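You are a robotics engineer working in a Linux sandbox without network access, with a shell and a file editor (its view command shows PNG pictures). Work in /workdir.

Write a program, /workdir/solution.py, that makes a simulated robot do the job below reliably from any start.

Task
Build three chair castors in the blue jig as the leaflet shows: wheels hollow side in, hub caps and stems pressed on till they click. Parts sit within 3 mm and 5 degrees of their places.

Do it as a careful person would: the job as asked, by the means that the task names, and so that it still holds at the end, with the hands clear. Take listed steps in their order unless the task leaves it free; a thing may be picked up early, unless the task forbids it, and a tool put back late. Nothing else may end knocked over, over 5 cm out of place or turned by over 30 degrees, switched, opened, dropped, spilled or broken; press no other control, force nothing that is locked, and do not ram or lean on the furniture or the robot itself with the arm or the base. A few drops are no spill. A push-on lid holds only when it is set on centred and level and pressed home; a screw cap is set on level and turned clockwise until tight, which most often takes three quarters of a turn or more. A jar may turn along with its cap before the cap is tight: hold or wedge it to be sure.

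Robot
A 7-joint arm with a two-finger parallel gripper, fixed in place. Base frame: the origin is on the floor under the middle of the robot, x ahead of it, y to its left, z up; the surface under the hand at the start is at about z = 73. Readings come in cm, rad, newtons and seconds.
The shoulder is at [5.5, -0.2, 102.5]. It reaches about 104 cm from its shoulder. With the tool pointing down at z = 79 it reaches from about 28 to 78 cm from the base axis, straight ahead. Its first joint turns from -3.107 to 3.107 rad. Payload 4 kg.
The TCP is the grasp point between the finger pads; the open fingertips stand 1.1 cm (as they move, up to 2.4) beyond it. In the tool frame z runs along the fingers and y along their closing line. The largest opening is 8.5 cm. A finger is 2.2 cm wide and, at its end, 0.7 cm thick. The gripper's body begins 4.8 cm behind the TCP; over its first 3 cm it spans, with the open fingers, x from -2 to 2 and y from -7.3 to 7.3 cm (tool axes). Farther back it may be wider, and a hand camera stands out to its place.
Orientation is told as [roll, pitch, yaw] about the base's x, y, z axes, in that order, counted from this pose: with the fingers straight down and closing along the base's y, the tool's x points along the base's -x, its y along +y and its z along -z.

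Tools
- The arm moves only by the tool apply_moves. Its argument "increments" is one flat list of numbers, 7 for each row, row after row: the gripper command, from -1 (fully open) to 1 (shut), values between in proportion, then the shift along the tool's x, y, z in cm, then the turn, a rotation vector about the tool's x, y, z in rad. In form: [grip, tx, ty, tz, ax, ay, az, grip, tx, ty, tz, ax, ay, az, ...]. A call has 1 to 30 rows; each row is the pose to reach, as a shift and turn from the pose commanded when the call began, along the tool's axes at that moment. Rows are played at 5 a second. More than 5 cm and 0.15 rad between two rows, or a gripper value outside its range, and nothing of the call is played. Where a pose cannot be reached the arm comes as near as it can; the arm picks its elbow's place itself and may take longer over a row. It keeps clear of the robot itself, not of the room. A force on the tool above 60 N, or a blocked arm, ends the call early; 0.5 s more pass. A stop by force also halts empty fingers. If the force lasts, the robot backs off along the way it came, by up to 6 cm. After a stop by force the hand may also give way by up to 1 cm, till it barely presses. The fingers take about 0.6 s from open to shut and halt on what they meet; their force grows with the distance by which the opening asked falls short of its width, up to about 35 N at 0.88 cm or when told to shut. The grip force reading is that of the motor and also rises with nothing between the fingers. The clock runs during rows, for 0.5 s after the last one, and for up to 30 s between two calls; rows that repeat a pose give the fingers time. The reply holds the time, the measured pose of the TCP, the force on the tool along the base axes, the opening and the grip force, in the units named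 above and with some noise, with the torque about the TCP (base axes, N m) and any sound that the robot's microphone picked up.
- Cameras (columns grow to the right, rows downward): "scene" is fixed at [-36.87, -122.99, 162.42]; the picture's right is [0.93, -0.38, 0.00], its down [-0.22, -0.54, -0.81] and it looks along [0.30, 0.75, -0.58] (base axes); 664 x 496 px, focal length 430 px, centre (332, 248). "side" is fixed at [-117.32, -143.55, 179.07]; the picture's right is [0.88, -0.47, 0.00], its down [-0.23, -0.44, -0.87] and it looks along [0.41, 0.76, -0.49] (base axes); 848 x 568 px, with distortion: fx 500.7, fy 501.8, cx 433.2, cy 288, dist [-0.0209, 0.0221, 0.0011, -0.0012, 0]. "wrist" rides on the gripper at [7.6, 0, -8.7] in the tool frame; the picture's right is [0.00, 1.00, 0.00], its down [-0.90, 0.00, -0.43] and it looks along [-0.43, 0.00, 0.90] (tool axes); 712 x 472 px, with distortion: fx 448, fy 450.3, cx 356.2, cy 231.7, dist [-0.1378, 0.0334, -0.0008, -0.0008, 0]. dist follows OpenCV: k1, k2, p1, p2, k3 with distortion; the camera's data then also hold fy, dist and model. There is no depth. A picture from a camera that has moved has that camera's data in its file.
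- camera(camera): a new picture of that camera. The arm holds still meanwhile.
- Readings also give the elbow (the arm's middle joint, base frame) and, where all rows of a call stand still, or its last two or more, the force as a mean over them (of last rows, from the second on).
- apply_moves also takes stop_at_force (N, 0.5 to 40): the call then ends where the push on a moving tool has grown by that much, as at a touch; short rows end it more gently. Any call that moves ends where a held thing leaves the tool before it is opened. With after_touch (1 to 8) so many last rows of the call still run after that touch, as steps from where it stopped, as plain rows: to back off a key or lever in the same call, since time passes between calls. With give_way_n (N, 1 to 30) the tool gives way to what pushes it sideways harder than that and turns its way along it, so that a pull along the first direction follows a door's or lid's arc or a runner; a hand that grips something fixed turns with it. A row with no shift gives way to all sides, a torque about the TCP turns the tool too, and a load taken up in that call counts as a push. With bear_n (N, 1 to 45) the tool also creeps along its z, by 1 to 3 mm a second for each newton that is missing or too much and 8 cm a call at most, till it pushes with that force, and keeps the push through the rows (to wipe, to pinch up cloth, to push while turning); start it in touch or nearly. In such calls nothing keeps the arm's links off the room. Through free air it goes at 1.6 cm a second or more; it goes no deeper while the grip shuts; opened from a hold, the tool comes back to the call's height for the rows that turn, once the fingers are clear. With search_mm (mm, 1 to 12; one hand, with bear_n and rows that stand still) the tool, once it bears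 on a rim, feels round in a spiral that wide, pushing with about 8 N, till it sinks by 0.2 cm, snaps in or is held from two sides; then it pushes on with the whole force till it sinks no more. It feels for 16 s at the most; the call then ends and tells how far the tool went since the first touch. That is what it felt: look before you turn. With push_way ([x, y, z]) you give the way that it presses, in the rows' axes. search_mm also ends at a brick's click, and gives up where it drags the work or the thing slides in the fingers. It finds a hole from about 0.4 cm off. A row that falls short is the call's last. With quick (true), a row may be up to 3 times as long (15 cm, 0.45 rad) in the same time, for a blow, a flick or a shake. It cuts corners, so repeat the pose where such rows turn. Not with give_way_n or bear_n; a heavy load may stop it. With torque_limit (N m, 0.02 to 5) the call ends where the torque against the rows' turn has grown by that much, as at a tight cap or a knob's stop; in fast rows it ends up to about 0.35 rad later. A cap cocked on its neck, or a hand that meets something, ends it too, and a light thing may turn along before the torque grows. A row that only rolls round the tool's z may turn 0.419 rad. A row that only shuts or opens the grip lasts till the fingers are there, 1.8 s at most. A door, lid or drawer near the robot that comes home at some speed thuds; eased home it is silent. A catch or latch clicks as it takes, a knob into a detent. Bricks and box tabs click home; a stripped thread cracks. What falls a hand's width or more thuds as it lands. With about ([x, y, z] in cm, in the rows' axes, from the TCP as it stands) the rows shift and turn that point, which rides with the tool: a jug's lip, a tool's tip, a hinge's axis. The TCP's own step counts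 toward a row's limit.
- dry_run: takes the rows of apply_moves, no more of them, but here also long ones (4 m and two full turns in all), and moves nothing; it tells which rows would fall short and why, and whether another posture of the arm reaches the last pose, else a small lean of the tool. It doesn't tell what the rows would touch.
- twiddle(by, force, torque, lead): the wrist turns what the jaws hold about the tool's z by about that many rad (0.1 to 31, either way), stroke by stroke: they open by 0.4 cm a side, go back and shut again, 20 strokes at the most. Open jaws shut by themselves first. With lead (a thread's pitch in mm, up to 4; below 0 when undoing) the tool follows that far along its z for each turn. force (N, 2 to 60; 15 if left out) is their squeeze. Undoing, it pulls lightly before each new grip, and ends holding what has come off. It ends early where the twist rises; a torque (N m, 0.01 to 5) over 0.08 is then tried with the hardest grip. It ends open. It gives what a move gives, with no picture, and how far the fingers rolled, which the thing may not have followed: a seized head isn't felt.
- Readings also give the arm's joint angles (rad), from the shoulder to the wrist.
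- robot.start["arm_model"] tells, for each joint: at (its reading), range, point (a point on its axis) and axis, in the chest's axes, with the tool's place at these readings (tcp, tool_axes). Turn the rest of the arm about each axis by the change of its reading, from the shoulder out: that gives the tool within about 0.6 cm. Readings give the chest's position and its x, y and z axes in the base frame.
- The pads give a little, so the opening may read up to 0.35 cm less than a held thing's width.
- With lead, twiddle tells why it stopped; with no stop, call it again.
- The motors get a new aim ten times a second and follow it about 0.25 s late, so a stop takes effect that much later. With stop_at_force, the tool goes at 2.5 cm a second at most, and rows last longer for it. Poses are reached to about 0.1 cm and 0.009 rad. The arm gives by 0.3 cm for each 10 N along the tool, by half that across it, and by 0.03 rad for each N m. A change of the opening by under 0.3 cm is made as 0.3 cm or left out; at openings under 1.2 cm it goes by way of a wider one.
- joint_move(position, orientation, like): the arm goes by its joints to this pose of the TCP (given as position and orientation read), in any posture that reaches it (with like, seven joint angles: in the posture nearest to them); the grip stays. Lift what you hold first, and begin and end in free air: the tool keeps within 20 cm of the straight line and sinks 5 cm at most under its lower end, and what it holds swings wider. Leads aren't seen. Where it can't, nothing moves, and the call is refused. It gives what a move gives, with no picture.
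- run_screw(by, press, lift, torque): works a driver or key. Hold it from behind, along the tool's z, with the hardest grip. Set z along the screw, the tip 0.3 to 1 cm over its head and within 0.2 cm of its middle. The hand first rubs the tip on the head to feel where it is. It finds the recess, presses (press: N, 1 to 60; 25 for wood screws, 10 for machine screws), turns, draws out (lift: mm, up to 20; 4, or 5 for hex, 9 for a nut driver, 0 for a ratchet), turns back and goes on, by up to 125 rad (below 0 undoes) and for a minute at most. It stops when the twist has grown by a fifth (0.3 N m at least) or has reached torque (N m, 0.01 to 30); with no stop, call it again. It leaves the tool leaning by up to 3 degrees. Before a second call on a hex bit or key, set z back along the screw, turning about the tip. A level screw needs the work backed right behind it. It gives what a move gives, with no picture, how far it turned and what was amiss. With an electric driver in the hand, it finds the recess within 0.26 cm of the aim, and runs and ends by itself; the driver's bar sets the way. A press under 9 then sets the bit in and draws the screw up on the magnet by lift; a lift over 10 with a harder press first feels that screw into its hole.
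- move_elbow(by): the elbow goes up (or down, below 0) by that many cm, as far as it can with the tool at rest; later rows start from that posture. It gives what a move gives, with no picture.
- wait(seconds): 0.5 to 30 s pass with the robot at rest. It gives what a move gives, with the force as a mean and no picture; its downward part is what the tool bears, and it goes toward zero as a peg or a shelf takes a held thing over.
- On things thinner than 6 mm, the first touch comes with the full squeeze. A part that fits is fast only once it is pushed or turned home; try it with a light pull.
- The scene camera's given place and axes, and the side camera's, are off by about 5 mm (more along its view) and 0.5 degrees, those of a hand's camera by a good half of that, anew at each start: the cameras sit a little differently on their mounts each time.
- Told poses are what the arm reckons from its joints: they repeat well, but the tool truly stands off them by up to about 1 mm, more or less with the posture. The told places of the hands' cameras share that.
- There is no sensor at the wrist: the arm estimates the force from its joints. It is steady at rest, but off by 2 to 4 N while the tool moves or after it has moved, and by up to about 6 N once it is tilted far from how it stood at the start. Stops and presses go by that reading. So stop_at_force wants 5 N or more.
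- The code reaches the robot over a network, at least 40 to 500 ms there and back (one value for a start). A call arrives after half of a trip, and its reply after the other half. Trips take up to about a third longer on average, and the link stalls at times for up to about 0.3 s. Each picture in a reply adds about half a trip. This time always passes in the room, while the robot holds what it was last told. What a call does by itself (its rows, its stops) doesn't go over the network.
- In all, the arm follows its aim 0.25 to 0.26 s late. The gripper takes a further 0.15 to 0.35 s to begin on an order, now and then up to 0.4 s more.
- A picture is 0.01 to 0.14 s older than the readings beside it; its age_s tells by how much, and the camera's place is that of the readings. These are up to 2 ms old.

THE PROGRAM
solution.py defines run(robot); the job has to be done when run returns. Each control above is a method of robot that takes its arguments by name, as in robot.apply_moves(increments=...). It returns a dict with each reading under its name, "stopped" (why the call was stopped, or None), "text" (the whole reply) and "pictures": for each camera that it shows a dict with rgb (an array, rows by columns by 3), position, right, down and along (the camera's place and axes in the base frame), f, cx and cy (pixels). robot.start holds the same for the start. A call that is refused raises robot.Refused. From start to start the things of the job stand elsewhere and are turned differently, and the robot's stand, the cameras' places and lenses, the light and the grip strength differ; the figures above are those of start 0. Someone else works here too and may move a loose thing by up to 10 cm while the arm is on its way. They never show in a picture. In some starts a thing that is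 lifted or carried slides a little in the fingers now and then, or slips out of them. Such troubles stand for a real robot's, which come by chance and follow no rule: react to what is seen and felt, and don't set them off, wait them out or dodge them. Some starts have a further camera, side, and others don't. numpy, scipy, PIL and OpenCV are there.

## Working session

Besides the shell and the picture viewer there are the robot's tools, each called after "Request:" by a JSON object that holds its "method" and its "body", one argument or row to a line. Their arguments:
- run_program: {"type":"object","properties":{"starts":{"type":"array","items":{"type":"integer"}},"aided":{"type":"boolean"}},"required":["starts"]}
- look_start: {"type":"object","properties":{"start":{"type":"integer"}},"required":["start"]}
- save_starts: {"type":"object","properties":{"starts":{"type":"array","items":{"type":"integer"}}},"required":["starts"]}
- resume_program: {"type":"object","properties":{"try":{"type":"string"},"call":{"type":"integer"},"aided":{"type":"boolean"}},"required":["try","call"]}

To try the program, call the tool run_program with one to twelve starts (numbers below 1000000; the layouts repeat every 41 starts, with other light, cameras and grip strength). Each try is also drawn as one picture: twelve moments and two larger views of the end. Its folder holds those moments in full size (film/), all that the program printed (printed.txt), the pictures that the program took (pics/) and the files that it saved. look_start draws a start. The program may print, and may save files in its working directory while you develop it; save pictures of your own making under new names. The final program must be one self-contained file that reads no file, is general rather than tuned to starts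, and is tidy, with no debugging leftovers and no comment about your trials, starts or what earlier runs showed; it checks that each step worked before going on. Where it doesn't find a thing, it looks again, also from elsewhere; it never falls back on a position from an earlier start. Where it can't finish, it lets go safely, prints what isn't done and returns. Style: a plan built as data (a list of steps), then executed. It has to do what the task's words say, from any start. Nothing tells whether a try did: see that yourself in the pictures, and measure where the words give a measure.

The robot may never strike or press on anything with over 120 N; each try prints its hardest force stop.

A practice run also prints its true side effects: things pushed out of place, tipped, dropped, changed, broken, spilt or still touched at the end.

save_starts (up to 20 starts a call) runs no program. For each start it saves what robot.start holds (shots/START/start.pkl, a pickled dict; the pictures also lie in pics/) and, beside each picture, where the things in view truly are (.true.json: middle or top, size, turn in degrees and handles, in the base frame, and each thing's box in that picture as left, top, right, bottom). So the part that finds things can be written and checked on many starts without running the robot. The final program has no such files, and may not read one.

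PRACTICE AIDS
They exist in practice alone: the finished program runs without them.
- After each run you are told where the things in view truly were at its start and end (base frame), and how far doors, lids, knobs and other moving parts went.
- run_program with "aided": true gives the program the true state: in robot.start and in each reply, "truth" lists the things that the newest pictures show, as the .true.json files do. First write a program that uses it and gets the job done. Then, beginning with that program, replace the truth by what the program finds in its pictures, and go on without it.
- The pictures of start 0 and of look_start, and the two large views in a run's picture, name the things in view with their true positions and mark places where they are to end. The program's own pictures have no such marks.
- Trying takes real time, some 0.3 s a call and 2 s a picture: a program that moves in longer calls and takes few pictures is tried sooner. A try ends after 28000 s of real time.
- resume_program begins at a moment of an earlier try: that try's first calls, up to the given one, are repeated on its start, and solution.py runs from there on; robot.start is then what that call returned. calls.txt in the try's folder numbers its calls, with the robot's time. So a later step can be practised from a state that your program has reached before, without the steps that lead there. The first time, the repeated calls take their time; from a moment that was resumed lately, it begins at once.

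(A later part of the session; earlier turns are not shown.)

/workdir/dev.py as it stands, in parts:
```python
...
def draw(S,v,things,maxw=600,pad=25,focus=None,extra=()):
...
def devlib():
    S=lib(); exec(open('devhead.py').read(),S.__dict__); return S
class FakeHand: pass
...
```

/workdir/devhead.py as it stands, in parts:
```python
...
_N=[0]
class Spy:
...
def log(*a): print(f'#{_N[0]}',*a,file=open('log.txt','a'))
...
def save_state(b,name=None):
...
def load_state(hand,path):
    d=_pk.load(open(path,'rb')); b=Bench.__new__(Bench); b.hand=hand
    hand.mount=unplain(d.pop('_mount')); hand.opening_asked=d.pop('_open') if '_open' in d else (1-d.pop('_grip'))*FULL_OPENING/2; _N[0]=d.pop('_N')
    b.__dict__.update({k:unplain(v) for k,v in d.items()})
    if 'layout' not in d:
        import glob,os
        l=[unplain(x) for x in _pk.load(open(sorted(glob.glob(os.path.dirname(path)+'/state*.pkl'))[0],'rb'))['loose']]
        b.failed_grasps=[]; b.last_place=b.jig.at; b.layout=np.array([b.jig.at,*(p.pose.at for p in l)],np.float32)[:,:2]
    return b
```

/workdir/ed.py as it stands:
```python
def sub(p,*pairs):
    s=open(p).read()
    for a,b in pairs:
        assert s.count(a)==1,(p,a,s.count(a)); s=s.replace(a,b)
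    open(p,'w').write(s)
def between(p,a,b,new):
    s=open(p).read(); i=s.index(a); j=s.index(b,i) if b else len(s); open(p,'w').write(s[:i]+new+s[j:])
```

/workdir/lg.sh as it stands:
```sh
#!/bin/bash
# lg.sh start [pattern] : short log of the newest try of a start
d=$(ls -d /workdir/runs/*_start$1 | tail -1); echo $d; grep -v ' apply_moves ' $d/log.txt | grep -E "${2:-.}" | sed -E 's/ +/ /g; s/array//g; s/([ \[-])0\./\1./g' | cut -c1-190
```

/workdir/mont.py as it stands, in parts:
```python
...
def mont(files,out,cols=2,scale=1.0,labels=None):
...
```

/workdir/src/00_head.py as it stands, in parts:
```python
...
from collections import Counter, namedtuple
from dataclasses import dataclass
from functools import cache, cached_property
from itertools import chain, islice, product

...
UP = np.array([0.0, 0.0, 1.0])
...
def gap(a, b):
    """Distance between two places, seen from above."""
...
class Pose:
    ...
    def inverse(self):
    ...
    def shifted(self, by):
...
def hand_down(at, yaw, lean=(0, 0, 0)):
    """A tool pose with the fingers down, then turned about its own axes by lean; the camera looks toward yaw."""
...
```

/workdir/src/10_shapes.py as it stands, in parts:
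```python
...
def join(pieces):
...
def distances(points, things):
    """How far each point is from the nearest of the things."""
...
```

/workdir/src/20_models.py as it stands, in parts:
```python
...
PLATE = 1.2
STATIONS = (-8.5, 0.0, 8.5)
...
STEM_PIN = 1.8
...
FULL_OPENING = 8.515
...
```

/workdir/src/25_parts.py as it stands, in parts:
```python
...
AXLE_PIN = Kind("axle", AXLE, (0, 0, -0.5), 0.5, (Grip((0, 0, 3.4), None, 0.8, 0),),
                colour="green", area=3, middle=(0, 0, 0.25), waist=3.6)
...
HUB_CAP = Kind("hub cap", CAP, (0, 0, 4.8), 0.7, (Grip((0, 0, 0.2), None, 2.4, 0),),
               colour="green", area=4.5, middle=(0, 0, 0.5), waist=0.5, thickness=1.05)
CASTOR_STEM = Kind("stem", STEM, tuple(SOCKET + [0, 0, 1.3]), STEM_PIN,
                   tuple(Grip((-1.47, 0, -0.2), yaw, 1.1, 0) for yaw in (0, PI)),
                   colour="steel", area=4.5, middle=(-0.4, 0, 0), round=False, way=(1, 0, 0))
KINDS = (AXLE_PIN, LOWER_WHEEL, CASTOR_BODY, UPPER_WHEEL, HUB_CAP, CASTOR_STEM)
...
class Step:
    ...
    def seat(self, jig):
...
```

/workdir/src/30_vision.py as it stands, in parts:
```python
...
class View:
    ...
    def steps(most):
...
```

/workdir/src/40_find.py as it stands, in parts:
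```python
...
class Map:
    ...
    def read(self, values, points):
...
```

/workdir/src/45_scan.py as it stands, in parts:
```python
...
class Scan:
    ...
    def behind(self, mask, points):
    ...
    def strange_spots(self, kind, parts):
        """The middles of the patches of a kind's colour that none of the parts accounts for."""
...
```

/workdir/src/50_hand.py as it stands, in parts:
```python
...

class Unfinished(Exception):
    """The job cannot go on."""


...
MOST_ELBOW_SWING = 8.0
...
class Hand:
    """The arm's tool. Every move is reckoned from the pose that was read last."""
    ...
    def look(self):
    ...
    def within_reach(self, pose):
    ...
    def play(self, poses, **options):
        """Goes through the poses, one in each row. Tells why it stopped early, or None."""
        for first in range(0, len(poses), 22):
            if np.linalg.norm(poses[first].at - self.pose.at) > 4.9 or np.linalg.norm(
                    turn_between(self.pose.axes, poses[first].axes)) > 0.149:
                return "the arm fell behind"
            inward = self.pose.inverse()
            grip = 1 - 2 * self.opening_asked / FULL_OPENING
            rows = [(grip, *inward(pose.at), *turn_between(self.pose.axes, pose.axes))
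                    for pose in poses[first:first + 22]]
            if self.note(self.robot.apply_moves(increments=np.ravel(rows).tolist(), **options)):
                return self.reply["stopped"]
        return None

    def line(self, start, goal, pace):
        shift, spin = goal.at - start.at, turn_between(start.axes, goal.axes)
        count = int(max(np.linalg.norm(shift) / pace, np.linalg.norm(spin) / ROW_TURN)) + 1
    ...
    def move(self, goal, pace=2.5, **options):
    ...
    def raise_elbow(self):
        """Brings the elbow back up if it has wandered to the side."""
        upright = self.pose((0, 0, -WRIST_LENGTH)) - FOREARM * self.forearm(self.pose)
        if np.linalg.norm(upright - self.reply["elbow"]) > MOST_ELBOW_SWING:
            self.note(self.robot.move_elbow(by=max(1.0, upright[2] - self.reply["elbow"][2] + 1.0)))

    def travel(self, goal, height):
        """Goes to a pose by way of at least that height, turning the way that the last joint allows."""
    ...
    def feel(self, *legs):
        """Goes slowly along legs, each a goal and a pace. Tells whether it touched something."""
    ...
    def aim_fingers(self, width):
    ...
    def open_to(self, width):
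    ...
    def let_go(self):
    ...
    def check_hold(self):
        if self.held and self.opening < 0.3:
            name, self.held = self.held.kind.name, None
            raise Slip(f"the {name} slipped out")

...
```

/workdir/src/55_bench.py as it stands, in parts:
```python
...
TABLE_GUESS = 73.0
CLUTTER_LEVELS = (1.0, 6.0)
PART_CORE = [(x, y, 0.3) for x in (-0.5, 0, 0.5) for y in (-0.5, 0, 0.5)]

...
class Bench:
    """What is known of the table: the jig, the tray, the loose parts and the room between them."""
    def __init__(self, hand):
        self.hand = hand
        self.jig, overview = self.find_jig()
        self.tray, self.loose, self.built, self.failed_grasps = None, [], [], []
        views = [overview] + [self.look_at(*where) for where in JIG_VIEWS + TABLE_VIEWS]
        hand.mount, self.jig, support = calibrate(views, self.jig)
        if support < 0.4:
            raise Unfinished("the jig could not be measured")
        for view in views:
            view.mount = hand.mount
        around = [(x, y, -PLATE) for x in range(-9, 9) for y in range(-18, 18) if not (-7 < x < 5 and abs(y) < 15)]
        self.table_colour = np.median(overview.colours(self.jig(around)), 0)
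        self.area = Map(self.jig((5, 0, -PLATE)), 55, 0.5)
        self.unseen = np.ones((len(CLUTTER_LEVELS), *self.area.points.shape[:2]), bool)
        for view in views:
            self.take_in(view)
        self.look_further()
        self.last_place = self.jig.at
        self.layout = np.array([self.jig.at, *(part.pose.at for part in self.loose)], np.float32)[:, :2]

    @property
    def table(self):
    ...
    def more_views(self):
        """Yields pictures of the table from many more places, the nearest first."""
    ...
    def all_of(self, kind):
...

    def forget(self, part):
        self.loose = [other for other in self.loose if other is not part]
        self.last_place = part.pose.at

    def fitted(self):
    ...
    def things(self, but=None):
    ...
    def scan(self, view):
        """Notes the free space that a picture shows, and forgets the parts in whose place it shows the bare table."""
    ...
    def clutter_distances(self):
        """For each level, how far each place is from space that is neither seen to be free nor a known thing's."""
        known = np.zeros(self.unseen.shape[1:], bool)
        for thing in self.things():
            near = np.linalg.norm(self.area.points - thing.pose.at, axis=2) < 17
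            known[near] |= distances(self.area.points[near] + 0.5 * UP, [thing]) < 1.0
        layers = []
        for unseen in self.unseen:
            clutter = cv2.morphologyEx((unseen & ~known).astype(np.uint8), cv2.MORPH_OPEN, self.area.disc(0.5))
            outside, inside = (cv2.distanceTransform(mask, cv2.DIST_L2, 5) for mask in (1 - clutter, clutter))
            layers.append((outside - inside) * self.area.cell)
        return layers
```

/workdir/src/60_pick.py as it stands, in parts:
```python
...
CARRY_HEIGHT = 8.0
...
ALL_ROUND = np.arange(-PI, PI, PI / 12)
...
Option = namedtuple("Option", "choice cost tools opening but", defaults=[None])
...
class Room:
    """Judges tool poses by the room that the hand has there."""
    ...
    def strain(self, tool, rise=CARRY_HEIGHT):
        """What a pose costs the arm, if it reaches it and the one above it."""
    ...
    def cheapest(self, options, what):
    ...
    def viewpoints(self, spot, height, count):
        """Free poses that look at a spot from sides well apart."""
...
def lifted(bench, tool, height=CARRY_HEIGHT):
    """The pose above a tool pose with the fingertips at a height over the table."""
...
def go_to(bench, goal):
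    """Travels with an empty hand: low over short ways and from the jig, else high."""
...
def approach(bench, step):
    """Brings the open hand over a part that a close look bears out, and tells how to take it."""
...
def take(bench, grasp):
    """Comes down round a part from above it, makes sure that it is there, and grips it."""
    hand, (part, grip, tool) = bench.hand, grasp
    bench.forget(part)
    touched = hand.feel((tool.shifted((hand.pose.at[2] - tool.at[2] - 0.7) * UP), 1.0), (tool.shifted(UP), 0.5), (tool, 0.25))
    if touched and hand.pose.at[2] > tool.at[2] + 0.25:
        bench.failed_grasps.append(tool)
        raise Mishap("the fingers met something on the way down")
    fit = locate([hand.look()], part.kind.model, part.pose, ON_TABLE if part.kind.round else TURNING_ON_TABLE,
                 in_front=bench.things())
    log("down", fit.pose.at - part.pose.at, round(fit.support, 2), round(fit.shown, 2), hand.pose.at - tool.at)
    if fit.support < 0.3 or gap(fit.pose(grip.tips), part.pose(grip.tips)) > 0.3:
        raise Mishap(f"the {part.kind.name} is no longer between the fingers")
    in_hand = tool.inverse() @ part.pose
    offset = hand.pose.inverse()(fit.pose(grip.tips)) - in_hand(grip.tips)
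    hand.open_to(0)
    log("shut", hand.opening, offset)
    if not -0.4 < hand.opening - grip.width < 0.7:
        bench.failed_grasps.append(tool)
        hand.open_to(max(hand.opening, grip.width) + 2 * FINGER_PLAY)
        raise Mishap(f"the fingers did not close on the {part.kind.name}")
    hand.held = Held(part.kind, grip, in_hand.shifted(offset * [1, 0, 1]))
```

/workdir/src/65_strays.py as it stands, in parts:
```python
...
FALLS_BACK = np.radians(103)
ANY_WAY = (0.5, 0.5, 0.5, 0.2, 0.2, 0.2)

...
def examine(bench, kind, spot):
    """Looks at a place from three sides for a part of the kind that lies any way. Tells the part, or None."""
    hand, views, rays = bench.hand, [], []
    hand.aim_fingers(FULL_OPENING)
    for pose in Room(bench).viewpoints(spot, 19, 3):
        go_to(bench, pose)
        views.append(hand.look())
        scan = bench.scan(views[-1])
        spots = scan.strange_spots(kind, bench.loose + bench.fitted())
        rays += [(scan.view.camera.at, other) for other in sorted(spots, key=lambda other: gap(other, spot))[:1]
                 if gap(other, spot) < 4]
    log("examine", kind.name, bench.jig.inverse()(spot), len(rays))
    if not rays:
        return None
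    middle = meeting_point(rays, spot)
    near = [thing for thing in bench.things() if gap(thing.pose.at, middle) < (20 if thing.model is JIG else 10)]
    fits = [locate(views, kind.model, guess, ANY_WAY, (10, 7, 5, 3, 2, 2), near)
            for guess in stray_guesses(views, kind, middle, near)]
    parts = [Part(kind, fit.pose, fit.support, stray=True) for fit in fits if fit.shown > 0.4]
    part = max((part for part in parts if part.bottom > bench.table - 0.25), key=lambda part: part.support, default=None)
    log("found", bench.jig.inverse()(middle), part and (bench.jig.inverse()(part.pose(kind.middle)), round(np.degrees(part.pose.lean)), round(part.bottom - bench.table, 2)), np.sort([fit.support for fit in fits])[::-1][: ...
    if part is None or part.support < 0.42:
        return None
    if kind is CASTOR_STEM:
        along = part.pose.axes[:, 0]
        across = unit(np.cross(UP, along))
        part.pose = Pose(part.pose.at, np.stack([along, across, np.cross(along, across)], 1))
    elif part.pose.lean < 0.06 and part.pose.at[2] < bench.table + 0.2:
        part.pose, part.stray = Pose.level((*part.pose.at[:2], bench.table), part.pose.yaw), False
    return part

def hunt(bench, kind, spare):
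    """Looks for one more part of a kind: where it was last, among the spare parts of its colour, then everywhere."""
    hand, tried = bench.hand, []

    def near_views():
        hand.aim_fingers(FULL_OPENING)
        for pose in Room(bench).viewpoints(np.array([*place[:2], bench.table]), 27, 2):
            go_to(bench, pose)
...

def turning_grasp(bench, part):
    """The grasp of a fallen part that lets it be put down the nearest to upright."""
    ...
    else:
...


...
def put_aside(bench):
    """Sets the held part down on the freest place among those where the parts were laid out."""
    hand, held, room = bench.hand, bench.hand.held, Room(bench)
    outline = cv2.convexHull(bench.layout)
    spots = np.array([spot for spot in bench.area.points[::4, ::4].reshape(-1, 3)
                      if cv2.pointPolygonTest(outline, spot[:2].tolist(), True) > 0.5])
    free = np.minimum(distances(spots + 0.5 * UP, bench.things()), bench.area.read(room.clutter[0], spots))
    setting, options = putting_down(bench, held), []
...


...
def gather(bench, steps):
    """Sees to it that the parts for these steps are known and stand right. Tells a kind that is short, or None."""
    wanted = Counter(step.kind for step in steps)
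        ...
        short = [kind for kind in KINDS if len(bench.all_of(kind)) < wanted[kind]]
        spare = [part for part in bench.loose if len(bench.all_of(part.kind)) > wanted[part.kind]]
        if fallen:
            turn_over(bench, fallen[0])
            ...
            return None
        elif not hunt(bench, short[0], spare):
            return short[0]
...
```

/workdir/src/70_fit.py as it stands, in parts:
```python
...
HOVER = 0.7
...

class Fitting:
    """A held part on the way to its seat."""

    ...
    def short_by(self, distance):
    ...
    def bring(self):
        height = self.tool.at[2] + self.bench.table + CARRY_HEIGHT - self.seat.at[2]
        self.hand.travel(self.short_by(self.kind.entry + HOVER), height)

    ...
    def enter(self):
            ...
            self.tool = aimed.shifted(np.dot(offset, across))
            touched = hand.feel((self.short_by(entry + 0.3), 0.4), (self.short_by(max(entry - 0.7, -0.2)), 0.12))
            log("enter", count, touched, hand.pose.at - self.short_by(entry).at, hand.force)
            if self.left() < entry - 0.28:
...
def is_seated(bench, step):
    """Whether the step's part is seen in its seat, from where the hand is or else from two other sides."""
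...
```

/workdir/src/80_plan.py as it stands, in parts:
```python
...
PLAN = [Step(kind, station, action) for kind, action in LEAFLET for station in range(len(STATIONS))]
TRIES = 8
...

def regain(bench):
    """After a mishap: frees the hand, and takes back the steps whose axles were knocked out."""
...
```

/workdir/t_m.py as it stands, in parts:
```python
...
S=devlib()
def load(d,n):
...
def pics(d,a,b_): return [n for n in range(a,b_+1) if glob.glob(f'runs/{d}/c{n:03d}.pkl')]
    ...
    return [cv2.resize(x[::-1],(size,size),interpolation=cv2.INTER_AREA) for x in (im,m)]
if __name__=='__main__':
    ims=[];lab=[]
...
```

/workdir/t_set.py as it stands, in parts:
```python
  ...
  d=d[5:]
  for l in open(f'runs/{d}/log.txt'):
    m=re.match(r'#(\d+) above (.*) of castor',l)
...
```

```bash
cd /workdir && grep -B1 -A1 move_elbow runs/019_start0/log.txt | cut -c1-250 | head -40
```

```text
#6 apply_moves t=24.5 {} p=[34.46, -19.14, 90.24] o=[0.005, 0.002, -1.567] f=[-1.1, -1.5, 1.9] w=8.52 g=0.0 q=[-1.4, 0.5, -1.0, 2.0, 0.5, 0.9, 1.6]  
#7 move_elbow t=26.6 {'by': np.float64(4.02056302942583)} p=[34.5, -19.14, 90.23] o=[0.005, 0.003, -1.567] f=[-0.3, -1.5, 1.5] w=8.52 g=0.0 q=[-1.0, 0.3, -0.5, 2.0, 0.2, 0.8, 1.9]  
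#8 apply_moves t=28.9 {} p=[34.4, -4.02, 90.2] o=[0.002, -0.007, -1.571] f=[-0.2, -1.1, 0.4] w=8.52 g=0.0 q=[-0.7, 0.2, -0.6, 2.2, 0.2, 0.8, 1.5]  
--
#18 apply_moves t=72.9 {} p=[24.59, 9.63, 83.33] o=[0.0, 0.002, 0.002] f=[-0.7, -0.3, 1.9] w=8.52 g=0.0 q=[-0.4, 0.5, -1.1, 2.5, 0.8, 0.6, 1.7]  
#19 move_elbow t=75.1 {'by': np.float64(4.263693435188344)} p=[24.58, 9.61, 83.34] o=[0.0, 0.002, 0.0] f=[0.0, -0.5, 1.3] w=8.52 g=0.1 q=[-0.0, 0.3, -0.6, 2.5, 0.4, 0.4, 2.2]  
#20 apply_moves t=80.3 {} p=[24.21, 10.27, 83.34] o=[-0.003, 0.0, -2.247] f=[-0.2, -1.0, 0.4] w=8.52 g=0.0 q=[0.2, 0.3, -0.4, 2.5, 0.3, 0.4, 0.1]  
--
#23 apply_moves t=91.0 {} p=[23.92, 10.78, 83.24] o=[0.002, -0.002, 3.14] f=[-1.1, -0.9, 1.7] w=8.52 g=0.1 q=[-0.2, 0.4, -1.0, 2.5, 0.7, 0.5, -1.3]  
#24 move_elbow t=93.0 {'by': np.float64(2.9500752096666076)} p=[23.89, 10.78, 83.25] o=[0.0, -0.002, 3.14] f=[-1.7, -1.7, 1.9] w=8.52 g=0.1 q=[0.1, 0.3, -0.5, 2.5, 0.4, 0.4, -0.9]  
#25 apply_moves t=97.5 {} p=[24.9, 9.08, 83.27] o=[0.003, 0.0, -1.567] f=[-1.0, 0.3, 1.4] w=8.52 g=0.0 q=[-0.3, 0.4, -1.0, 2.5, 0.7, 0.5, 0.3]  
#26 move_elbow t=99.3 {'by': np.float64(2.847527641904037)} p=[24.87, 9.07, 83.24] o=[0.003, 0.0, -1.567] f=[-1.3, -0.1, 2.0] w=8.52 g=0.1 q=[-0.1, 0.3, -0.6, 2.5, 0.4, 0.4, 0.7]  
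#27 apply_moves t=103.3 {} p=[24.6, 9.53, 83.2] o=[0.003, -0.004, 0.002] f=[-0.1, -0.4, 1.8] w=8.52 g=0.0 q=[-0.3, 0.4, -1.0, 2.5, 0.8, 0.5, 1.8]  
#28 move_elbow t=105.4 {'by': np.float64(3.351614869260345)} p=[24.6, 9.53, 83.21] o=[0.003, -0.002, 0.0] f=[0.0, -0.6, 1.0] w=8.52 g=0.0 q=[0.0, 0.3, -0.5, 2.5, 0.4, 0.4, 2.3]  
#29 apply_moves t=110.7 {} p=[34.74, -11.48, 87.26] o=[0.0, 0.0, -1.903] f=[-0.2, -0.5, -0.3] w=8.52 g=0.0 q=[-0.5, 0.3, -0.1, 2.2, 0.0, 0.7, 1.6]  
--
#38 apply_moves t=153.2 {} p=[19.65, -5.57, 91.21] o=[0.002, -0.002, 0.002] f=[-1.0, -0.2, 0.6] w=8.52 g=0.0 q=[-1.4, -0.3, -0.8, 2.5, -0.3, 0.9, -2.3]  
#39 move_elbow t=154.9 {'by': np.float64(2.059798010434349)} p=[19.66, -5.58, 91.2] o=[0.003, 0.0, 0.003] f=[-0.9, -0.9, 0.7] w=8.52 g=0.1 q=[-1.2, -0.2, -0.6, 2.5, -0.2, 0.8, -2.4]  
#40 apply_moves t=160.1 {} p=[35.63, -21.86, 88.62] o=[0.002, -0.004, 2.011] f=[-0.7, 0.0, 1.7] w=8.52 g=0.1 q=[-1.2, 0.5, -0.8, 2.0, 0.4, 0.9, -0.9]  
#41 apply_moves t=163.3 {} p=[43.88, -30.57, 87.27] o=[0.0, 0.0, 3.135] f=[-0.3, -0.6, 2.1] w=8.52 g=0.2 q=[-1.2, 0.8, -1.0, 1.6, 0.7, 1.1, 0.1]  
#42 move_elbow t=165.6 {'by': np.float64(6.852716462946319)} p=[43.87, -30.52, 87.28] o=[0.002, 0.0, 3.135] f=[-0.3, -0.6, 2.6] w=8.52 g=0.0 q=[-0.9, 0.6, -0.3, 1.6, 0.2, 0.9, 0.5]  
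#43 apply_moves t=168.9 {} p=[44.06, -58.53, 87.29] o=[-0.002, -0.002, -3.138] f=[-0.7, -1.0, 1.4] w=8.52 g=0.1 q=[-1.0, 1.2, -0.3, 0.5, 0.2, 1.5, 0.9]  
```

```bash
cd /workdir && python - <<'E'
from ed import *
sub('src/50_hand.py',
("""        if np.linalg.norm(upright - self.reply["elbow"]) > MOST_ELBOW_SWING:""","""        if not self.held and np.linalg.norm(upright - self.reply["elbow"]) > MOST_ELBOW_SWING:"""),
("""by=max(1.0, upright[2] - self.reply["elbow"][2] + 1.0)""","""by=float(abs(upright[2] - self.reply["elbow"][2]) + 3)"""),
("""        if self.held and self.opening < 0.3:""","""        if self.held and (self.opening < 0.3 or "left the tool" in str(self.reply["stopped"])):"""))
sub('src/55_bench.py',
("""        self.last_place = self.jig.at
        self.layout = np.array([self.jig.at, *(part.pose.at for part in self.loose)], np.float32)[:, :2]
""","""        self.last_place = self.jig.at
        places = [self.jig.at, *(part.pose.at for part in self.loose)]
        self.layout = cv2.convexHull(np.array(places, np.float32)[:, :2].copy())
"""),
("""    def forget(self, part):
        self.loose = [other for other in self.loose if other is not part]
        self.last_place = part.pose.at
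""","""    def beyond_layout(self, spot):
        \"\"\"How far a place is outside the ground on which the parts were laid out.\"\"\"
        return -cv2.pointPolygonTest(self.layout, (float(spot[0]), float(spot[1])), True)

    def footprint(self, thing):
        cells = np.linalg.norm(self.area.points - thing.pose.at, axis=2) < 17
        cells[cells] = distances(self.area.points[cells] + 0.5 * UP, [thing]) < 1.0
        return cells

    def forget(self, part):
        self.loose = [other for other in self.loose if other is not part]
        self.unseen[:, self.footprint(part.thing)] = False
        self.last_place = part.pose.at
"""),
("""        known = np.zeros(self.unseen.shape[1:], bool)
        for thing in self.things():
            near = np.linalg.norm(self.area.points - thing.pose.at, axis=2) < 17
            known[near] |= distances(self.area.points[near] + 0.5 * UP, [thing]) < 1.0
        layers = []
""","""        known, layers = np.any([self.footprint(thing) for thing in self.things()], 0), []
"""))
p='src/65_strays.py'
between(p,'def hunt(','def turning_grasp(','''def likely_spots(bench, kind, views, place):
    """The strange patches of a kind's colour that no other of the views belies, the likeliest first."""
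    scans, clutter = [bench.scan(view) for view in views], bench.clutter_distances()[0]
    spots = [spot for scan in scans for spot in scan.strange_spots(kind, bench.loose + bench.fitted())
             if bench.beyond_layout(spot) < FARTHEST_STRAY
             and not any(other.behind(other.is_bare, spot + 2 * PART_CORE - 0.6 * UP).all() for other in scans)]
    spots.sort(key=lambda spot: gap(spot, place) + 2 * max(0, bench.beyond_layout(spot))
               + 30 * (bench.area.read(clutter, spot) < -0.6))
    return spots


def hunt(bench, kind):
    """Looks for one more part of a kind: where it was last, among the surplus of its colour, then everywhere."""
    hand, place, tried = bench.hand, bench.last_place, []

    def near_views():
        hand.aim_fingers(FULL_OPENING)
        for pose in Room(bench).viewpoints(np.array([*place[:2], bench.table]), 27, 3):
            go_to(bench, pose)
            yield hand.look()

    def new_spots(views, count):
        spots = likely_spots(bench, kind, views, place)
        return islice((spot for spot in spots if all(gap(spot, other) > 2.5 for other in tried)), count)

    def surplus_spots():
        for part in sorted(bench.loose, key=lambda part: part.support):
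            alike = [other for other in bench.loose + bench.fitted() if other.kind is part.kind]
            if part.kind.colour == kind.colour and part in alike and len(alike) > len(STATIONS):
                bench.forget(part)
                yield part.pose(part.kind.middle)
                bench.loose.append(part)

    def all_spots():
        yield from surplus_spots()
        yield from new_spots(near_views(), 3)
        yield from new_spots(bench.more_views(), 8)

    for spot in all_spots():
        tried.append(spot)
        if part := examine(bench, kind, spot):
            bench.loose.append(part)
            return True
    return False


''')
sub(p,('"""Looks for one more part of a kind: where it was last, among the surplus of its colour, then everywhere."""',
       '"""Looks for one more part of a kind: among the surplus of its colour, where it was last, then everywhere."""'),
("ANY_WAY = (","FARTHEST_STRAY = 14.0\nANY_WAY = ("),
("""                 if gap(other, spot) < 4]
""","""                 if gap(other, spot) < 4]
        if len(views) > 1 and not rays:
            break
"""),
("part is None or part.support < 0.42","part is None or part.support < 0.5"),
("""    outline = cv2.convexHull(bench.layout)
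    spots = np.array([spot for spot in bench.area.points[::4, ::4].reshape(-1, 3)
                      if cv2.pointPolygonTest(outline, spot[:2].tolist(), True) > 0.5])
""","""    spots = np.array([spot for spot in bench.area.points[::4, ::4].reshape(-1, 3) if bench.beyond_layout(spot) < -0.5])
"""),
("""        spare = [part for part in bench.loose if len(bench.all_of(part.kind)) > wanted[part.kind]]
""",""),
("hunt(bench, short[0], spare)","hunt(bench, short[0])"))
sub('src/55_bench.py',("PART_CORE = [(x, y, 0.3) for x in (-0.5, 0, 0.5) for y in (-0.5, 0, 0.5)]","PART_CORE = np.array([(x, y, 0.3) for x in (-0.5, 0, 0.5) for y in (-0.5, 0, 0.5)])"))
sub('devhead.py',("    return b\n","    b.layout=cv2.convexHull(np.ascontiguousarray(b.layout))\n    return b\n"))
E
cat > t_ex.py <<'E'
# replay the examines of a run offline
from t_m import *
K={k.name:k for k in S.KINDS}
def replay(d,n,kind,spot):
    ns=pics(d,max(1,n-14),n)[-3:]; b=load(d,ns[0])[0]; views=[load(d,k)[1] for k in ns]
    spot=b.jig(spot); b.loose=[p for p in b.loose if S.gap(p.pose.at,spot)>2.5 or p.kind is not kind]
    it=iter(views); b.hand.look=lambda:next(it); S.go_to=lambda *a:None; S.Room.viewpoints=lambda *a:[0]*3
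    out=[]; S.log=lambda *a:out.append(a); p=S.examine(b,kind,spot); return b,views,p,out
if __name__=='__main__':
  ims=[];lab=[]
  for d in sys.argv[1:]:
    for l in open(f'runs/{d}/log.txt'):
        m=re.match(r'#(\d+) examine (.*?) \[(.*)\] (\d)',l)
        if not m or m.group(4)=='0': continue
        b,views,p,out=replay(d,int(m.group(1)),K[m.group(2)],np.array(m.group(3).split(),float))
        print(d,m.group(1),m.group(2),m.group(3),'->',out[-1][2:] if len(out)>1 else None)
        if p: ims.append(draw(S,views[1],[p.thing],maxw=260,pad=25)); lab.append(f'{d[4:]} {m.group(1)} {p.support:.2f}')
  if ims: mont.mont(ims,'v/a.png',6,1,labels=lab)
E
time python t_ex.py 017_start1 017_start3 017_start5 017_start6 017_start8 017_start9 2>&1 | sed -E 's/ +/ /g; s/array//g; s/np.float64//g; s/([ \[\(-])0\./\1./g' | cut -c1-170
```

```text
017_start1 104 lower wheel 17.76 16.45 -.2 -> ((([17.714, 16.56 , -.315]), 1, (-.04)), ([.821, .818, .818, .818, .816, .815]))
017_start1 237 upper wheel -1.734 -4.139 -.2 -> ((([-3.444, -3.184, 1.356]), 129, (-.07)), ([.376, .366, .357, .339, .339, .335]))
017_start1 300 upper wheel -.494 35.358 -.2 -> ((([-1.737, 35.784, 2.31 ]), 90, (.79)), ([.285, .258, .249, .234, .229, .227]))
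017_start3 39 axle 6.658 -7.227 -.2 -> ((([ 6.631, -7.913, -.927]), 0, (.02)), ([.896, .699, .553, .544, .528, .499]))
017_start3 164 body 16.591 1.423 -.2 -> ((([17.669, 1.732, -.159]), 0, (-.01)), ([.842, .841, .839, .838]))
017_start3 179 body 11.016 9.123 -.2 -> ((([12.31 , 9.654, -.147]), 0, (.01)), ([.818, .818, .816, .635]))
017_start3 247 upper wheel -.266 -4.263 -.2 -> ((([-2.654, -3.38 , 1.942]), 102, (.32)), ([.381, .339, .331, .329, .302, .286]))
017_start3 338 upper wheel 33.072 6.178 -.2 -> (None, ([.474, .425, .41 , .405, .396, .385]))
017_start3 348 upper wheel 33.182 .633 -.2 -> (None, ([.456, .43 , .412, .404, .401, .4 ]))
017_start6 52 axle -2.338 2.047 -.2 -> ((([-2.693, 1.883, .277]), 0, (1.22)), ([.896, .819, .643, .444, .427, .417]))
017_start6 172 body 20.861 4.393 -.2 -> ((([19.774, 3.035, -.144]), 0, (-.01)), ([.778, .778, .777, .653]))
017_start6 237 upper wheel -1.342 3.949 -.2 -> ((([-4.05 , 2.412, 1.824]), 101, (.2)), ([.438, .28 , .276, .274, .271, .266]))
017_start6 280 upper wheel -2.734 -4.193 -.2 -> (None, ([.602, .525, .376, .303, .301, .291]))
017_start8 120 body -.559 -29.21 -.2 -> ((([ .516, -29.028, -.116]), 0, (.03)), ([.751, .751, .748, .608]))
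017_start9 102 axle .096 -14.881 -.2 -> ((([ -.582, -14.706, -.925]), 0, (.02)), ([.786, .639, .625, .606, .582, .575]))
017_start9 226 lower wheel 18.941 -38.577 -.2 -> (None, ([.209, .207, .192, .186, .181, .177]))
017_start9 279 lower wheel -13.551 27.721 -.325 -> None
017_start9 293 lower wheel -6.697 42.321 -.2 -> ((([-4.898, 40.722, 2.878]), 48, (1.51)), ([.319, .267, .256, .252, .227, .211]))
017_start9 300 lower wheel -1.254 43.558 -.2 -> None
017_start9 310 lower wheel -32.124 31.778 -.2 -> None
017_start9 317 lower wheel 6.564 16.775 -.16 -> None
017_start9 323 lower wheel 11.878 2.155 -.16 -> None
017_start9 329 lower wheel 5.86 -23.958 -.16 -> None
017_start9 387 lower wheel -6.893 -.606 -.2 -> (None, ([.49 , .45 , .45 , .442, .442, .413]))
017_start9 396 lower wheel -3.821 25.978 -.325 -> None
017_start9 410 lower wheel .369 41.089 -.2 -> ((([-1.452, 38.745, 1.436]), 90, (-.08)), ([.3 , .299, .261, .258, .225, .216]))
017_start9 433 lower wheel -17.142 18.746 -.2 -> ((([-14.557, 17.488, -.334]), 1, (-.04)), ([.698, .572, .567, .5 , .485, .436]))
017_start9 453 lower wheel 6.564 16.775 -.16 -> None
017_start9 459 lower wheel 11.878 2.155 -.16 -> None
017_start9 465 lower wheel 5.86 -23.958 -.16 -> None
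017_start9 524 lower wheel -22.128 14.997 -.2 -> (None, ([.312, .275, .273, .243, .183, .168]))
017_start9 530 lower wheel -6.709 -2.303 -.2 -> (None, ([.4 , .39 , .386, .375, .354, .324]))
real	2m13.640s
user	3m45.662s
sys	0m0.599s
```

```bash
cd /workdir && ./lg.sh 5 'enter|lower \[|press|after' | tail -24; grep -A14 -m1 'above hub cap' runs/017_start5/log.txt >/dev/null; awk '/above hub cap of castor 1/{f=1} f&&/enter/{g=1} g{print; n++} n>12{exit}' runs/017_start5/log.txt | cut -c1-170
```

```text
#190 enter 0 False [ .05 -.032 -.574] [-.5 .5 3.5]
#190 lower [ .05 -.032 .126] [-.5 .5 3.5]
#196 press 7 snap [ .04 -.182 -.014] [-.8 3.6 16.5]
#200 after [ .002 .02 -.018] [ .008 .002 -. ] .97 1.0
#208 enter 0 False [ .007 -.007 -.536] [-.1 -1.1 3.8]
#208 lower [ .007 -.007 .164] [-.1 -1.1 3.8]
#213 press 6 snap [ .017 -.167 .024] [-1. -.1 15.5]
#217 after [-.016 .05 -.059] [ .007 .005 -. ] .93 1.0
#231 enter 0 False [ .015 .013 -.497] [-1. -1.1 4.1]
#231 lower [.015 .013 .203] [-1. -1.1 4.1]
#236 press 6 snap [ .015 -.077 .063] [-2.4 1.3 16.9]
#240 after [.066 .002 .001] [-.003 .003 . ] .91 1.0
#248 enter 0 False [ .491 -.503 -.051] [-1.7 .6 .3]
#249 lower [-.092 .09 -.041] [-1.2 -.1 -.5]
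#251 press 3 snap [ .028 -.08 .049] [-3.9 2.9 1.9]
#255 after [ .005 .049 -.103] [-. -.02 -.01] .84 .34
#263 enter 0 False [ .532 -.468 .028] [-1.5 -.2 1.4]
#264 lower [-.091 .035 .058] [-1.1 .5 3.7]
#266 press 3 snap [ .049 -.075 .028] [-2.3 1.9 2.9]
#270 after [ .01 -.018 -.034] [ . -.021 .009] .83 .35
#278 enter 0 False [ .535 -.486 .009] [-1. .7 -.2]
#279 lower [-.098 .076 -.021] [-1.7 -.1 .4]
#281 press 3 snap [ .032 -.094 .049] [-4.9 2.2 2. ]
#285 after [-.016 .072 -.075] [-. -.019 -.006] .88 .35
#190 enter 0 False [ 0.05  -0.032 -0.574] [-0.5  0.5  3.5]
#190 lower [ 0.05  -0.032  0.126] [-0.5  0.5  3.5]
#191 apply_moves t=400.8 {} p=[20.93, -61.92, 81.66] o=[0.0, -0.002, 1.834] f=[-0.7, 1.3, 6.2] w=2.4 g=40.2  
#192 apply_moves t=401.6 {} p=[20.93, -61.9, 81.66] o=[0.001, 0.002, 1.833] f=[-0.4, 0.4, 7.9] w=2.4 g=39.7  
#193 apply_moves t=402.6 {} p=[20.92, -61.92, 81.66] o=[0.0, 0.003, 1.833] f=[-0.7, 1.2, 10.6] w=2.4 g=39.5  
#194 apply_moves t=403.4 {} p=[20.93, -61.95, 81.65] o=[0.0, 0.003, 1.833] f=[-0.5, 1.5, 12.2] w=2.4 g=39.7  
#195 apply_moves t=404.4 {} p=[20.96, -62.03, 81.61] o=[0.0, 0.005, 1.833] f=[-1.0, 2.6, 14.6] w=2.4 g=39.9  
#196 apply_moves t=405.3 {} p=[20.91, -62.02, 81.53] o=[0.0, 0.005, 1.833] f=[-0.8, 3.6, 16.5] w=2.4 g=40.0  {'heard': 'snap'}
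#196 press 7 snap [ 0.04  -0.182 -0.014] [-0.8  3.6 16.5]
#197 apply_moves t=406.2 {} p=[20.9, -61.95, 81.56] o=[0.0, 0.003, 1.833] f=[-0.2, -0.6, 3.6] w=2.4 g=39.6  
#198 apply_moves t=407.7 {} p=[20.89, -61.81, 81.36] o=[0.0, 0.003, 1.833] f=[-1.4, -0.3, 0.1] w=3.46 g=0.0  
#199 apply_moves t=408.6 {} p=[20.88, -61.79, 83.67] o=[0.0, -0.002, 1.833] f=[-1.5, -0.5, -0.9] w=3.46 g=0.1  
#200 after [ 0.002  0.02  -0.018] [ 0.008  0.002 -0.   ] 0.97 1.0
```

```bash
cd /workdir && python - <<'E'
from ed import *
sub('src/65_strays.py',("part is None or part.support < 0.5","part is None or part.support < 0.55"))
sub('src/70_fit.py',
("""class Fitting:
""",'''def draw_back(bench):
    """Draws a held stem straight out of the socket that it is in."""
    hand = bench.hand
    if hand.held and hand.held.kind is CASTOR_STEM:
        collar = bench.jig.inverse()(hand.pose(hand.held.pose.at)) - CASTOR_STEM.seat
        if collar[0] > -STEM_PIN - 0.3 and any(np.hypot(collar[1] - y, collar[2]) < 0.5 for y in STATIONS):
            hand.move(hand.pose.shifted(-(collar[0] + STEM_PIN + HOVER) * bench.jig.axes[:, 0]), pace=0.4)


class Fitting:
'''),
("""        self.hand.travel(self.short_by(self.kind.entry + HOVER), height)""","""        draw_back(self.bench)
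        self.hand.travel(self.short_by(self.kind.entry + HOVER), height)"""),
("""            touched = hand.feel((self.short_by(entry + 0.3), 0.4), (self.short_by(max(entry - 0.7, -0.2)), 0.12))
            log("enter", count, touched, ""","""            hand.feel((self.short_by(entry + 0.3), 0.4), (self.short_by(max(entry - 0.7, -0.2)), 0.12))
            log("enter", count, hand.reply["stopped"] is not None, """))
sub('src/60_pick.py',("""    touched = hand.feel((tool.shifted((hand.pose.at[2] - tool.at[2] - 0.7) * UP), 1.0), (tool.shifted(UP), 0.5), (tool, 0.25))
""","""    over = tool.shifted((hand.pose.at[2] - tool.at[2] - 0.7) * UP)
    touched = hand.feel((over, 1.0), (tool.shifted(UP), 0.5), (tool, 0.25))
"""))
p='src/80_plan.py'
between(p,'def regain(',None,'''def free_hand(bench):
    hand = bench.hand
    draw_back(bench)
    hand.move(hand.pose.shifted(max(0, bench.table + CARRY_HEIGHT + 6 - hand.pose.at[2]) * UP), pace=1.0)
    hand.check_hold()
    if hand.held:
        put_aside(bench)


def recheck_axles(bench):
    """Takes back the steps whose bare axles a mishap nearby has knocked out."""
    place = bench.last_place
    for step in list(bench.built):
        bare = all(other is step or other.station != step.station for other in bench.built)
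        if bare and gap(place, step.seat(bench.jig).at) < 15 and not is_seated(bench, step):
            bench.built.remove(step)
    bench.last_place = place


def attempt(bench, what, action, *details):
    """Runs an action and tells whether it went without a mishap."""
    try:
        action(bench, *details)
    except (Mishap, bench.hand.robot.Refused) as mishap:
        print(f"At the {what}: {mishap}.")
        log("MISHAP", mishap)
        if isinstance(mishap, Slip):
            bench.last_place = bench.hand.pose.at
        return False
    return True


def regain(bench, step):
    for action in (free_hand, recheck_axles):
        if not any(attempt(bench, step, action) for _ in range(3)):
            raise Unfinished("the hand cannot be freed")


def without(plan, step):
    """The plan less a step and those that build on it."""
    earlier = KINDS[:KINDS.index(step.kind)]
    return [other for other in plan if other.station != step.station or other.kind in earlier]


def execute(bench, plan):
    """Does the steps in their order. A castor that lacks a part, or for which a step keeps failing, is left."""
    mishaps = Counter()
    while steps := [step for step in plan if step not in bench.built]:
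        try:
            if attempt(bench, steps[0], gather, steps) and attempt(bench, steps[0], carry_out, steps[0]):
                continue
        except Lost as lost:
            print(f"One {lost.kind.name} cannot be found.")
            plan = without(plan, [step for step in steps if step.kind is lost.kind][-1])
            continue
        regain(bench, steps[0])
        mishaps[steps[0]] += 1
        if mishaps[steps[0]] >= TRIES:
            plan = without(plan, steps[0])


def withdraw(hand):
    """Lets go of what is still held, after lowering it until it rests, and lifts the hand clear."""
    with suppress(Mishap, hand.robot.Refused):
        if hand.held:
            hand.feel((hand.pose.shifted((TABLE_GUESS - hand.pose.at[2]) * UP), 0.4))
            hand.let_go()
    with suppress(hand.robot.Refused):
        hand.move(hand.within_reach(hand.pose.shifted(max(0, TABLE_GUESS + 22 - hand.pose.at[2]) * UP)))


def run(robot):
    hand, built = Hand(robot), []
    try:
        bench = Bench(hand)
        built = bench.built
        execute(bench, PLAN)
    except (Unfinished, Mishap, robot.Refused) as reason:
        print(f"Stopping: {reason}.")
    withdraw(hand)
    left = [str(step) for step in PLAN if step not in built]
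    print("Not done: " + ", ".join(left) + "." if left else "All three castors are built.")
''')
sub('src/00_head.py',("from dataclasses import dataclass","from contextlib import suppress\nfrom dataclasses import dataclass"),("import chain, islice, product","import islice, product"))
sub('src/50_hand.py',('''class Unfinished(Exception):''','''class Lost(Exception):
    """A part of some kind is nowhere to be seen."""

    def __init__(self, kind):
        super().__init__(kind.name)
        self.kind = kind


class Unfinished(Exception):'''))
sub('src/65_strays.py',
('''and stand right. Tells a kind that is short, or None."""''','''and stand right."""'''),
("""            return None
        elif not hunt(bench, short[0]):
            return short[0]
""","""            return
        elif not hunt(bench, short[0]):
            raise Lost(short[0])
"""))
E
cat > e5.py <<'E'
_carry=carry_out
def carry_out(b,step):
    save_state(b); _carry(b,step)
_regain=regain
def regain(b,step):
    save_state(b); _regain(b,step)
_run=run
def run(robot):
    t=_time.process_time(); _run(Spy(robot)); print('cpu',round(_time.process_time()-t))
E
cat > e9.py <<'E'
# forced drops: DROPS lists (kind, lean vector, height, place in the jig's axes)
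def force_drop(b,kind,lean,height,place,yaw=None):
    hand=b.hand; step=next(s for s in PLAN if s.kind is kind and s not in b.built)
    take(b,approach(b,step))
    room=Room(b); spot=b.jig((*place,-PLATE))
    tools=[lifted(b,hand_down(spot,y,lean),height) for y in ALL_ROUND]
    tool=room.cheapest([Option(t,room.strain(t,2),[t],3.0) for t in tools],'drop')
    hand.travel(tool,max(tool.at[2],b.table+11))
    hand.held=None; hand.open_to(hand.opening+2.5); b.last_place=hand.pose.at
    log('MISHAP forced drop',kind.name,lean,height,place)
    regain(b,step)
    for n in range(4):
        save_state(b)
        try:
            if attempt(b,step,gather,[s for s in PLAN if s not in b.built]): print('OK',kind.name,n,_N[0],[round(p.support,2) for p in b.all_of(kind)]); return
        except Lost: print('LOST',kind.name,_N[0]); return False
        regain(b,step)
    print('FAILED',kind.name); return False
def free_place(b):
    room=Room(b); spots=np.array([s for s in b.area.points[::4,::4].reshape(-1,3) if b.beyond_layout(s)<-3])
    free=np.minimum(distances(spots+.5*UP,b.things()),b.area.read(room.clutter[0],spots)); n=np.argsort(-free)[int(RNG.integers(0,15))]
    return tuple(b.jig.inverse()(spots[n])[:2].round())
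def run(robot):
    global RNG
    t=_time.process_time(); hand=Hand(Spy(robot)); b=Bench(hand); RNG=np.random.default_rng(int(abs(b.jig.at[0])*10))
    for kind,lean,height,place in DROPS:
        try:
            if force_drop(b,kind,lean,height,place or free_place(b)) is False: break
        except Mishap as e: print('setup',e); regain(b,PLAN[0])
    print('cpu',round(_time.process_time()-t))
E
cat > d1.py <<'E'
DROPS=[(AXLE_PIN,(0,.8,0),5,None),(HUB_CAP,(0,.9,0),7,None),(AXLE_PIN,(0,.5,0),7,None),(HUB_CAP,(0,.95,0),11,None)]
E
python build.py devhead.py d1.py e9.py
```

```text
1918 lines
```

Request:
{"method": "run_program", "body": {
  "starts": [2,8]
}}

```text
start 2: the program ran to its end; ended at 898 s after 345 calls; force stops 0; side effects: none; picture: runs/020_start2/film.png
truly, at the start (base frame, cm): 
truly, at the end (base frame, cm): 
OK axle 0 96 [0.95, 0.92, 0.9]
OK hub cap 0 143 [0.94, 0.9, 0.89]
At the axle of castor 1: the fingers met something on the way down.
At the axle of castor 1: the fingers met something on the way down.
OK axle 2 249 [0.95, 0.92, 0.9]
OK hub cap 0 345 [0.94, 0.9, 0.86]
cpu 73

start 8: the program ran to its end; ended at 536 s after 240 calls; force stops 0; side effects: castor cap2 on the floor; picture: runs/020_start8/film.png
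truly, at the start (base frame, cm): 
truly, at the end (base frame, cm): 
OK axle 0 85 [0.88, 0.89, 0.87]
At the hub cap of castor 1: the hub cap is no longer between the fingers.
LOST hub cap 240
cpu 25
```

```bash
cd /workdir && cat > ms.sh <<'E'
#!/bin/bash
# ms.sh start [run]: the mishap story of a try
d=$(ls -d /workdir/runs/${2:-*}_start$1 | tail -1); echo $d; grep -v ' apply_moves \| move_elbow \|TEXT' $d/log.txt | awk '{if($2=="MISHAP"&&!k)print p; k=0; if($2~/^(MISHAP|examine|found|turn|aside)$/||t>0){print;k=1}; if($2=="turn")t=3; if($2=="MISHAP"||$2=="aside")t=0; t--; p=$0}' | sed -E 's/ +/ /g; s/array//g; s/np.float64//g; s/([ \[\(-])0\./\1./g' | cut -c1-150
E
./ms.sh 2; ./ms.sh 8
```

```text
/workdir/runs/020_start2
#34 cheapest drop 1.4
#37 MISHAP forced drop axle (0, .8, 0) 5 ((-11.0), (-23.0))
#50 examine axle [-12.323 -24.426 -.2 ] 3
#50 found [-12.43 -24.561 .138] (([-12.478, -24.52 , .009]), 98, (-.01)) [.804 .802 .649 .57 .513 .489]
#50 turn .8 15
#54 down [ .006 -.014 .037] .69 .84 [-. .062 -.094]
#55 shut .81 [-.04 .092 -.128]
#55 aside [-11.108 -23.466 1.924] 7 90
#72 examine axle [-11.852 -26.458 -.2 ] 2
#72 found [-11.894 -26.704 .384] (([-11.961, -26.656, -.001]), 98, (-.02)) [.724 .718 .718 .555 .523 .514]
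#72 turn .8 45
#76 down [.023 .044 .283] .63 1.0 [-.064 .059 -.096]
#77 shut .81 [ .223 -.067 -.316]
#77 aside [-13.009 -23.862 3.276] 53 0
#96 examine axle [-13.509 -25.061 -.2 ] 3
#96 found [-13.364 -25.81 -1.36 ] (([-13.421, -25.786, -.952]), 0, (-.01)) [.899 .582 .573 .542 .535 .474]
#101 cheapest drop 1.55
#104 MISHAP forced drop hub cap (0, .9, 0) 7 ((-11.0), (-23.0))
#117 examine hub cap [-11.521 -23.597 -.2 ] 3
#117 found [-11.701 -23.588 .007] (([-11.688, -23.646, -.024]), 82, (-.08)) [.907 .903 .897 .674 .662 .662]
#117 turn 2.4 0
#121 down [ .004 -.022 .079] .7 1.0 [ .03 .046 -.019]
#122 shut 2.37 [-.005 .08 -.098]
#122 aside [-14.158 -14.855 1.262] 45 37
#143 examine hub cap [-13.602 -14.496 -.2 ] 3
#143 found [-13.509 -14.251 -.63 ] (([-13.522, -14.251, -.696]), 1, (-.01)) [.891 .878 .877 .877 .876 .873]
#149 cheapest drop .89
#152 MISHAP forced drop axle (0, .5, 0) 7 ((12.0), (3.0))
#165 examine axle [14.545 9.157 -.2 ] 3
#165 found [14.407 9.26 .215] (([14.409, 9.245, .015]), 98, (-.01)) [.814 .808 .805 .8 .799 .533]
#165 turn .8 15
#167 MISHAP the fingers met something on the way down
#182 examine axle [14.483 9.394 -.2 ] 3
#182 found [14.405 9.441 -.086] (([14.446, 9.245, .01 ]), 99, (-.04)) [.799 .791 .779 .757 .666 .614]
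#182 turn .8 15
#185 MISHAP the fingers met something on the way down
#199 examine axle [14.519 9.392 -.2 ] 3
#199 found [14.388 9.309 .12 ] (([14.419, 9.23 , .009]), 99, (-.02)) [.807 .803 .801 .8 .797 .604]
#199 turn .8 15
#204 down [-.015 -.014 -.006] .92 .81 [ .01 -.01 .142]
#205 shut .81 [-.069 .026 .139]
#205 aside [-11.547 -20.724 2.085] 24 90
#222 examine axle [-12.962 -22.207 -.2 ] 2
#222 found [-13.198 -22.333 .272] (([-13.155, -22.318, .011]), 99, (-.03)) [.739 .734 .734 .549 .549 .524]
#222 turn .8 45
#226 down [ .057 -.01 .377] .67 1.0 [ .068 .047 -.008]
#227 shut .81 [ .286 -.047 -.265]
#227 aside [-13.004 -21.035 3.352] 54 0
#249 examine axle [-13.558 -22.175 -.2 ] 3
#249 found [-13.447 -22.977 -1.329] (([-13.45 , -22.965, -.946]), 0, (.0)) [.904 .902 .581 .578 .491 .456]
#254 cheapest drop 1.62
#257 MISHAP forced drop hub cap (0, .95, 0) 11 ((11.0), (4.0))
#271 examine hub cap [ 5.242 -1.512 -.2 ] 3
#271 found [ 5.206 -1.858 -.429] (([ 5.235, -1.866, -.672]), 179, (-.04)) [.919 .916 .916 .913 .91 .907]
#271 turn 2.4 0
#276 down [-.019 .031 -.001] .75 1.0 [ .044 -.046 .066]
#277 shut 2.37 [-.104 -.001 .066]
#277 aside [-13.371 -13.972 1.37 ] 1 180
#295 examine hub cap [-13.081 -14.182 -.2 ] 3
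#295 found [-12.887 -14.155 -.482] (([-12.894, -14.145, -.651]), 177, (-.05)) [.832 .828 .826 .826 .823 .817]
#295 turn 2.4 30
#299 down [-.076 .041 -.004] .77 1.0 [ .079 .087 -.059]
#300 shut 2.41 [-.126 .122 .009]
#300 aside [-14.816 -12.701 1.13 ] 55 93
#319 examine hub cap [-14.01 -11.135 -.2 ] 3
#319 found [-13.865 -11.126 .034] (([-13.83 , -11.092, -.035]), 82, (-.09)) [.826 .815 .812 .808 .807 .547]
#319 turn 2.4 30
#323 down [-.008 .051 .037] .65 1.0 [-.068 .028 -.01 ]
#324 shut 2.37 [ .035 -.026 -.071]
#324 aside [-13.069 -12.847 1.135] 52 0
#345 examine hub cap [-13.328 -13.955 -.2 ] 3
#345 found [-13.577 -14.19 -.611] (([-13.575, -14.182, -.672]), 1, (.01)) [.863 .862 .86 .854 .853 .853]
/workdir/runs/020_start8
#36 cheapest drop 1.46
#39 MISHAP forced drop axle (0, .8, 0) 5 ((4.0), (19.0))
#57 examine axle [ 3.284 20.872 -.2 ] 3
#57 found [ 3.157 21.018 .235] (([ 3.135, 21.049, -.023]), 98, (-.05)) [.747 .735 .732 .716 .628 .537]
#57 turn .8 45
#62 down [ .036 -.008 .105] .9 .83 [-.064 .002 -.006]
#63 shut .79 [-.058 -.087 -.1 ]
#63 aside [ -8.325 -22.102 3.285] 53 0
#85 examine axle [ -9.769 -22.56 -.2 ] 3
#85 found [-10.083 -23.042 -1.176] (([-10.097, -23.096, -.909]), 0, (.04)) [.873 .869 .541 .534 .528 .524]
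#92 cheapest drop 1.61
#95 MISHAP forced drop hub cap (0, .9, 0) 7 ((-10.0), (-15.0))
#167 examine hub cap [ 30.313 -13.289 -.2 ] 1
#167 found [ 31.298 -14.736 .529] (([ 31.124, -14.794, .039]), 74, (-.05)) [.574 .561 .544 .538 .532 .532]
#167 turn 1.05 22
#171 down [-.034 .028 .113] .07 .95 [.044 .103 .047]
#171 MISHAP the hub cap is no longer between the fingers
#240 examine hub cap [ 25.917 -23.365 -.2 ] 0
```

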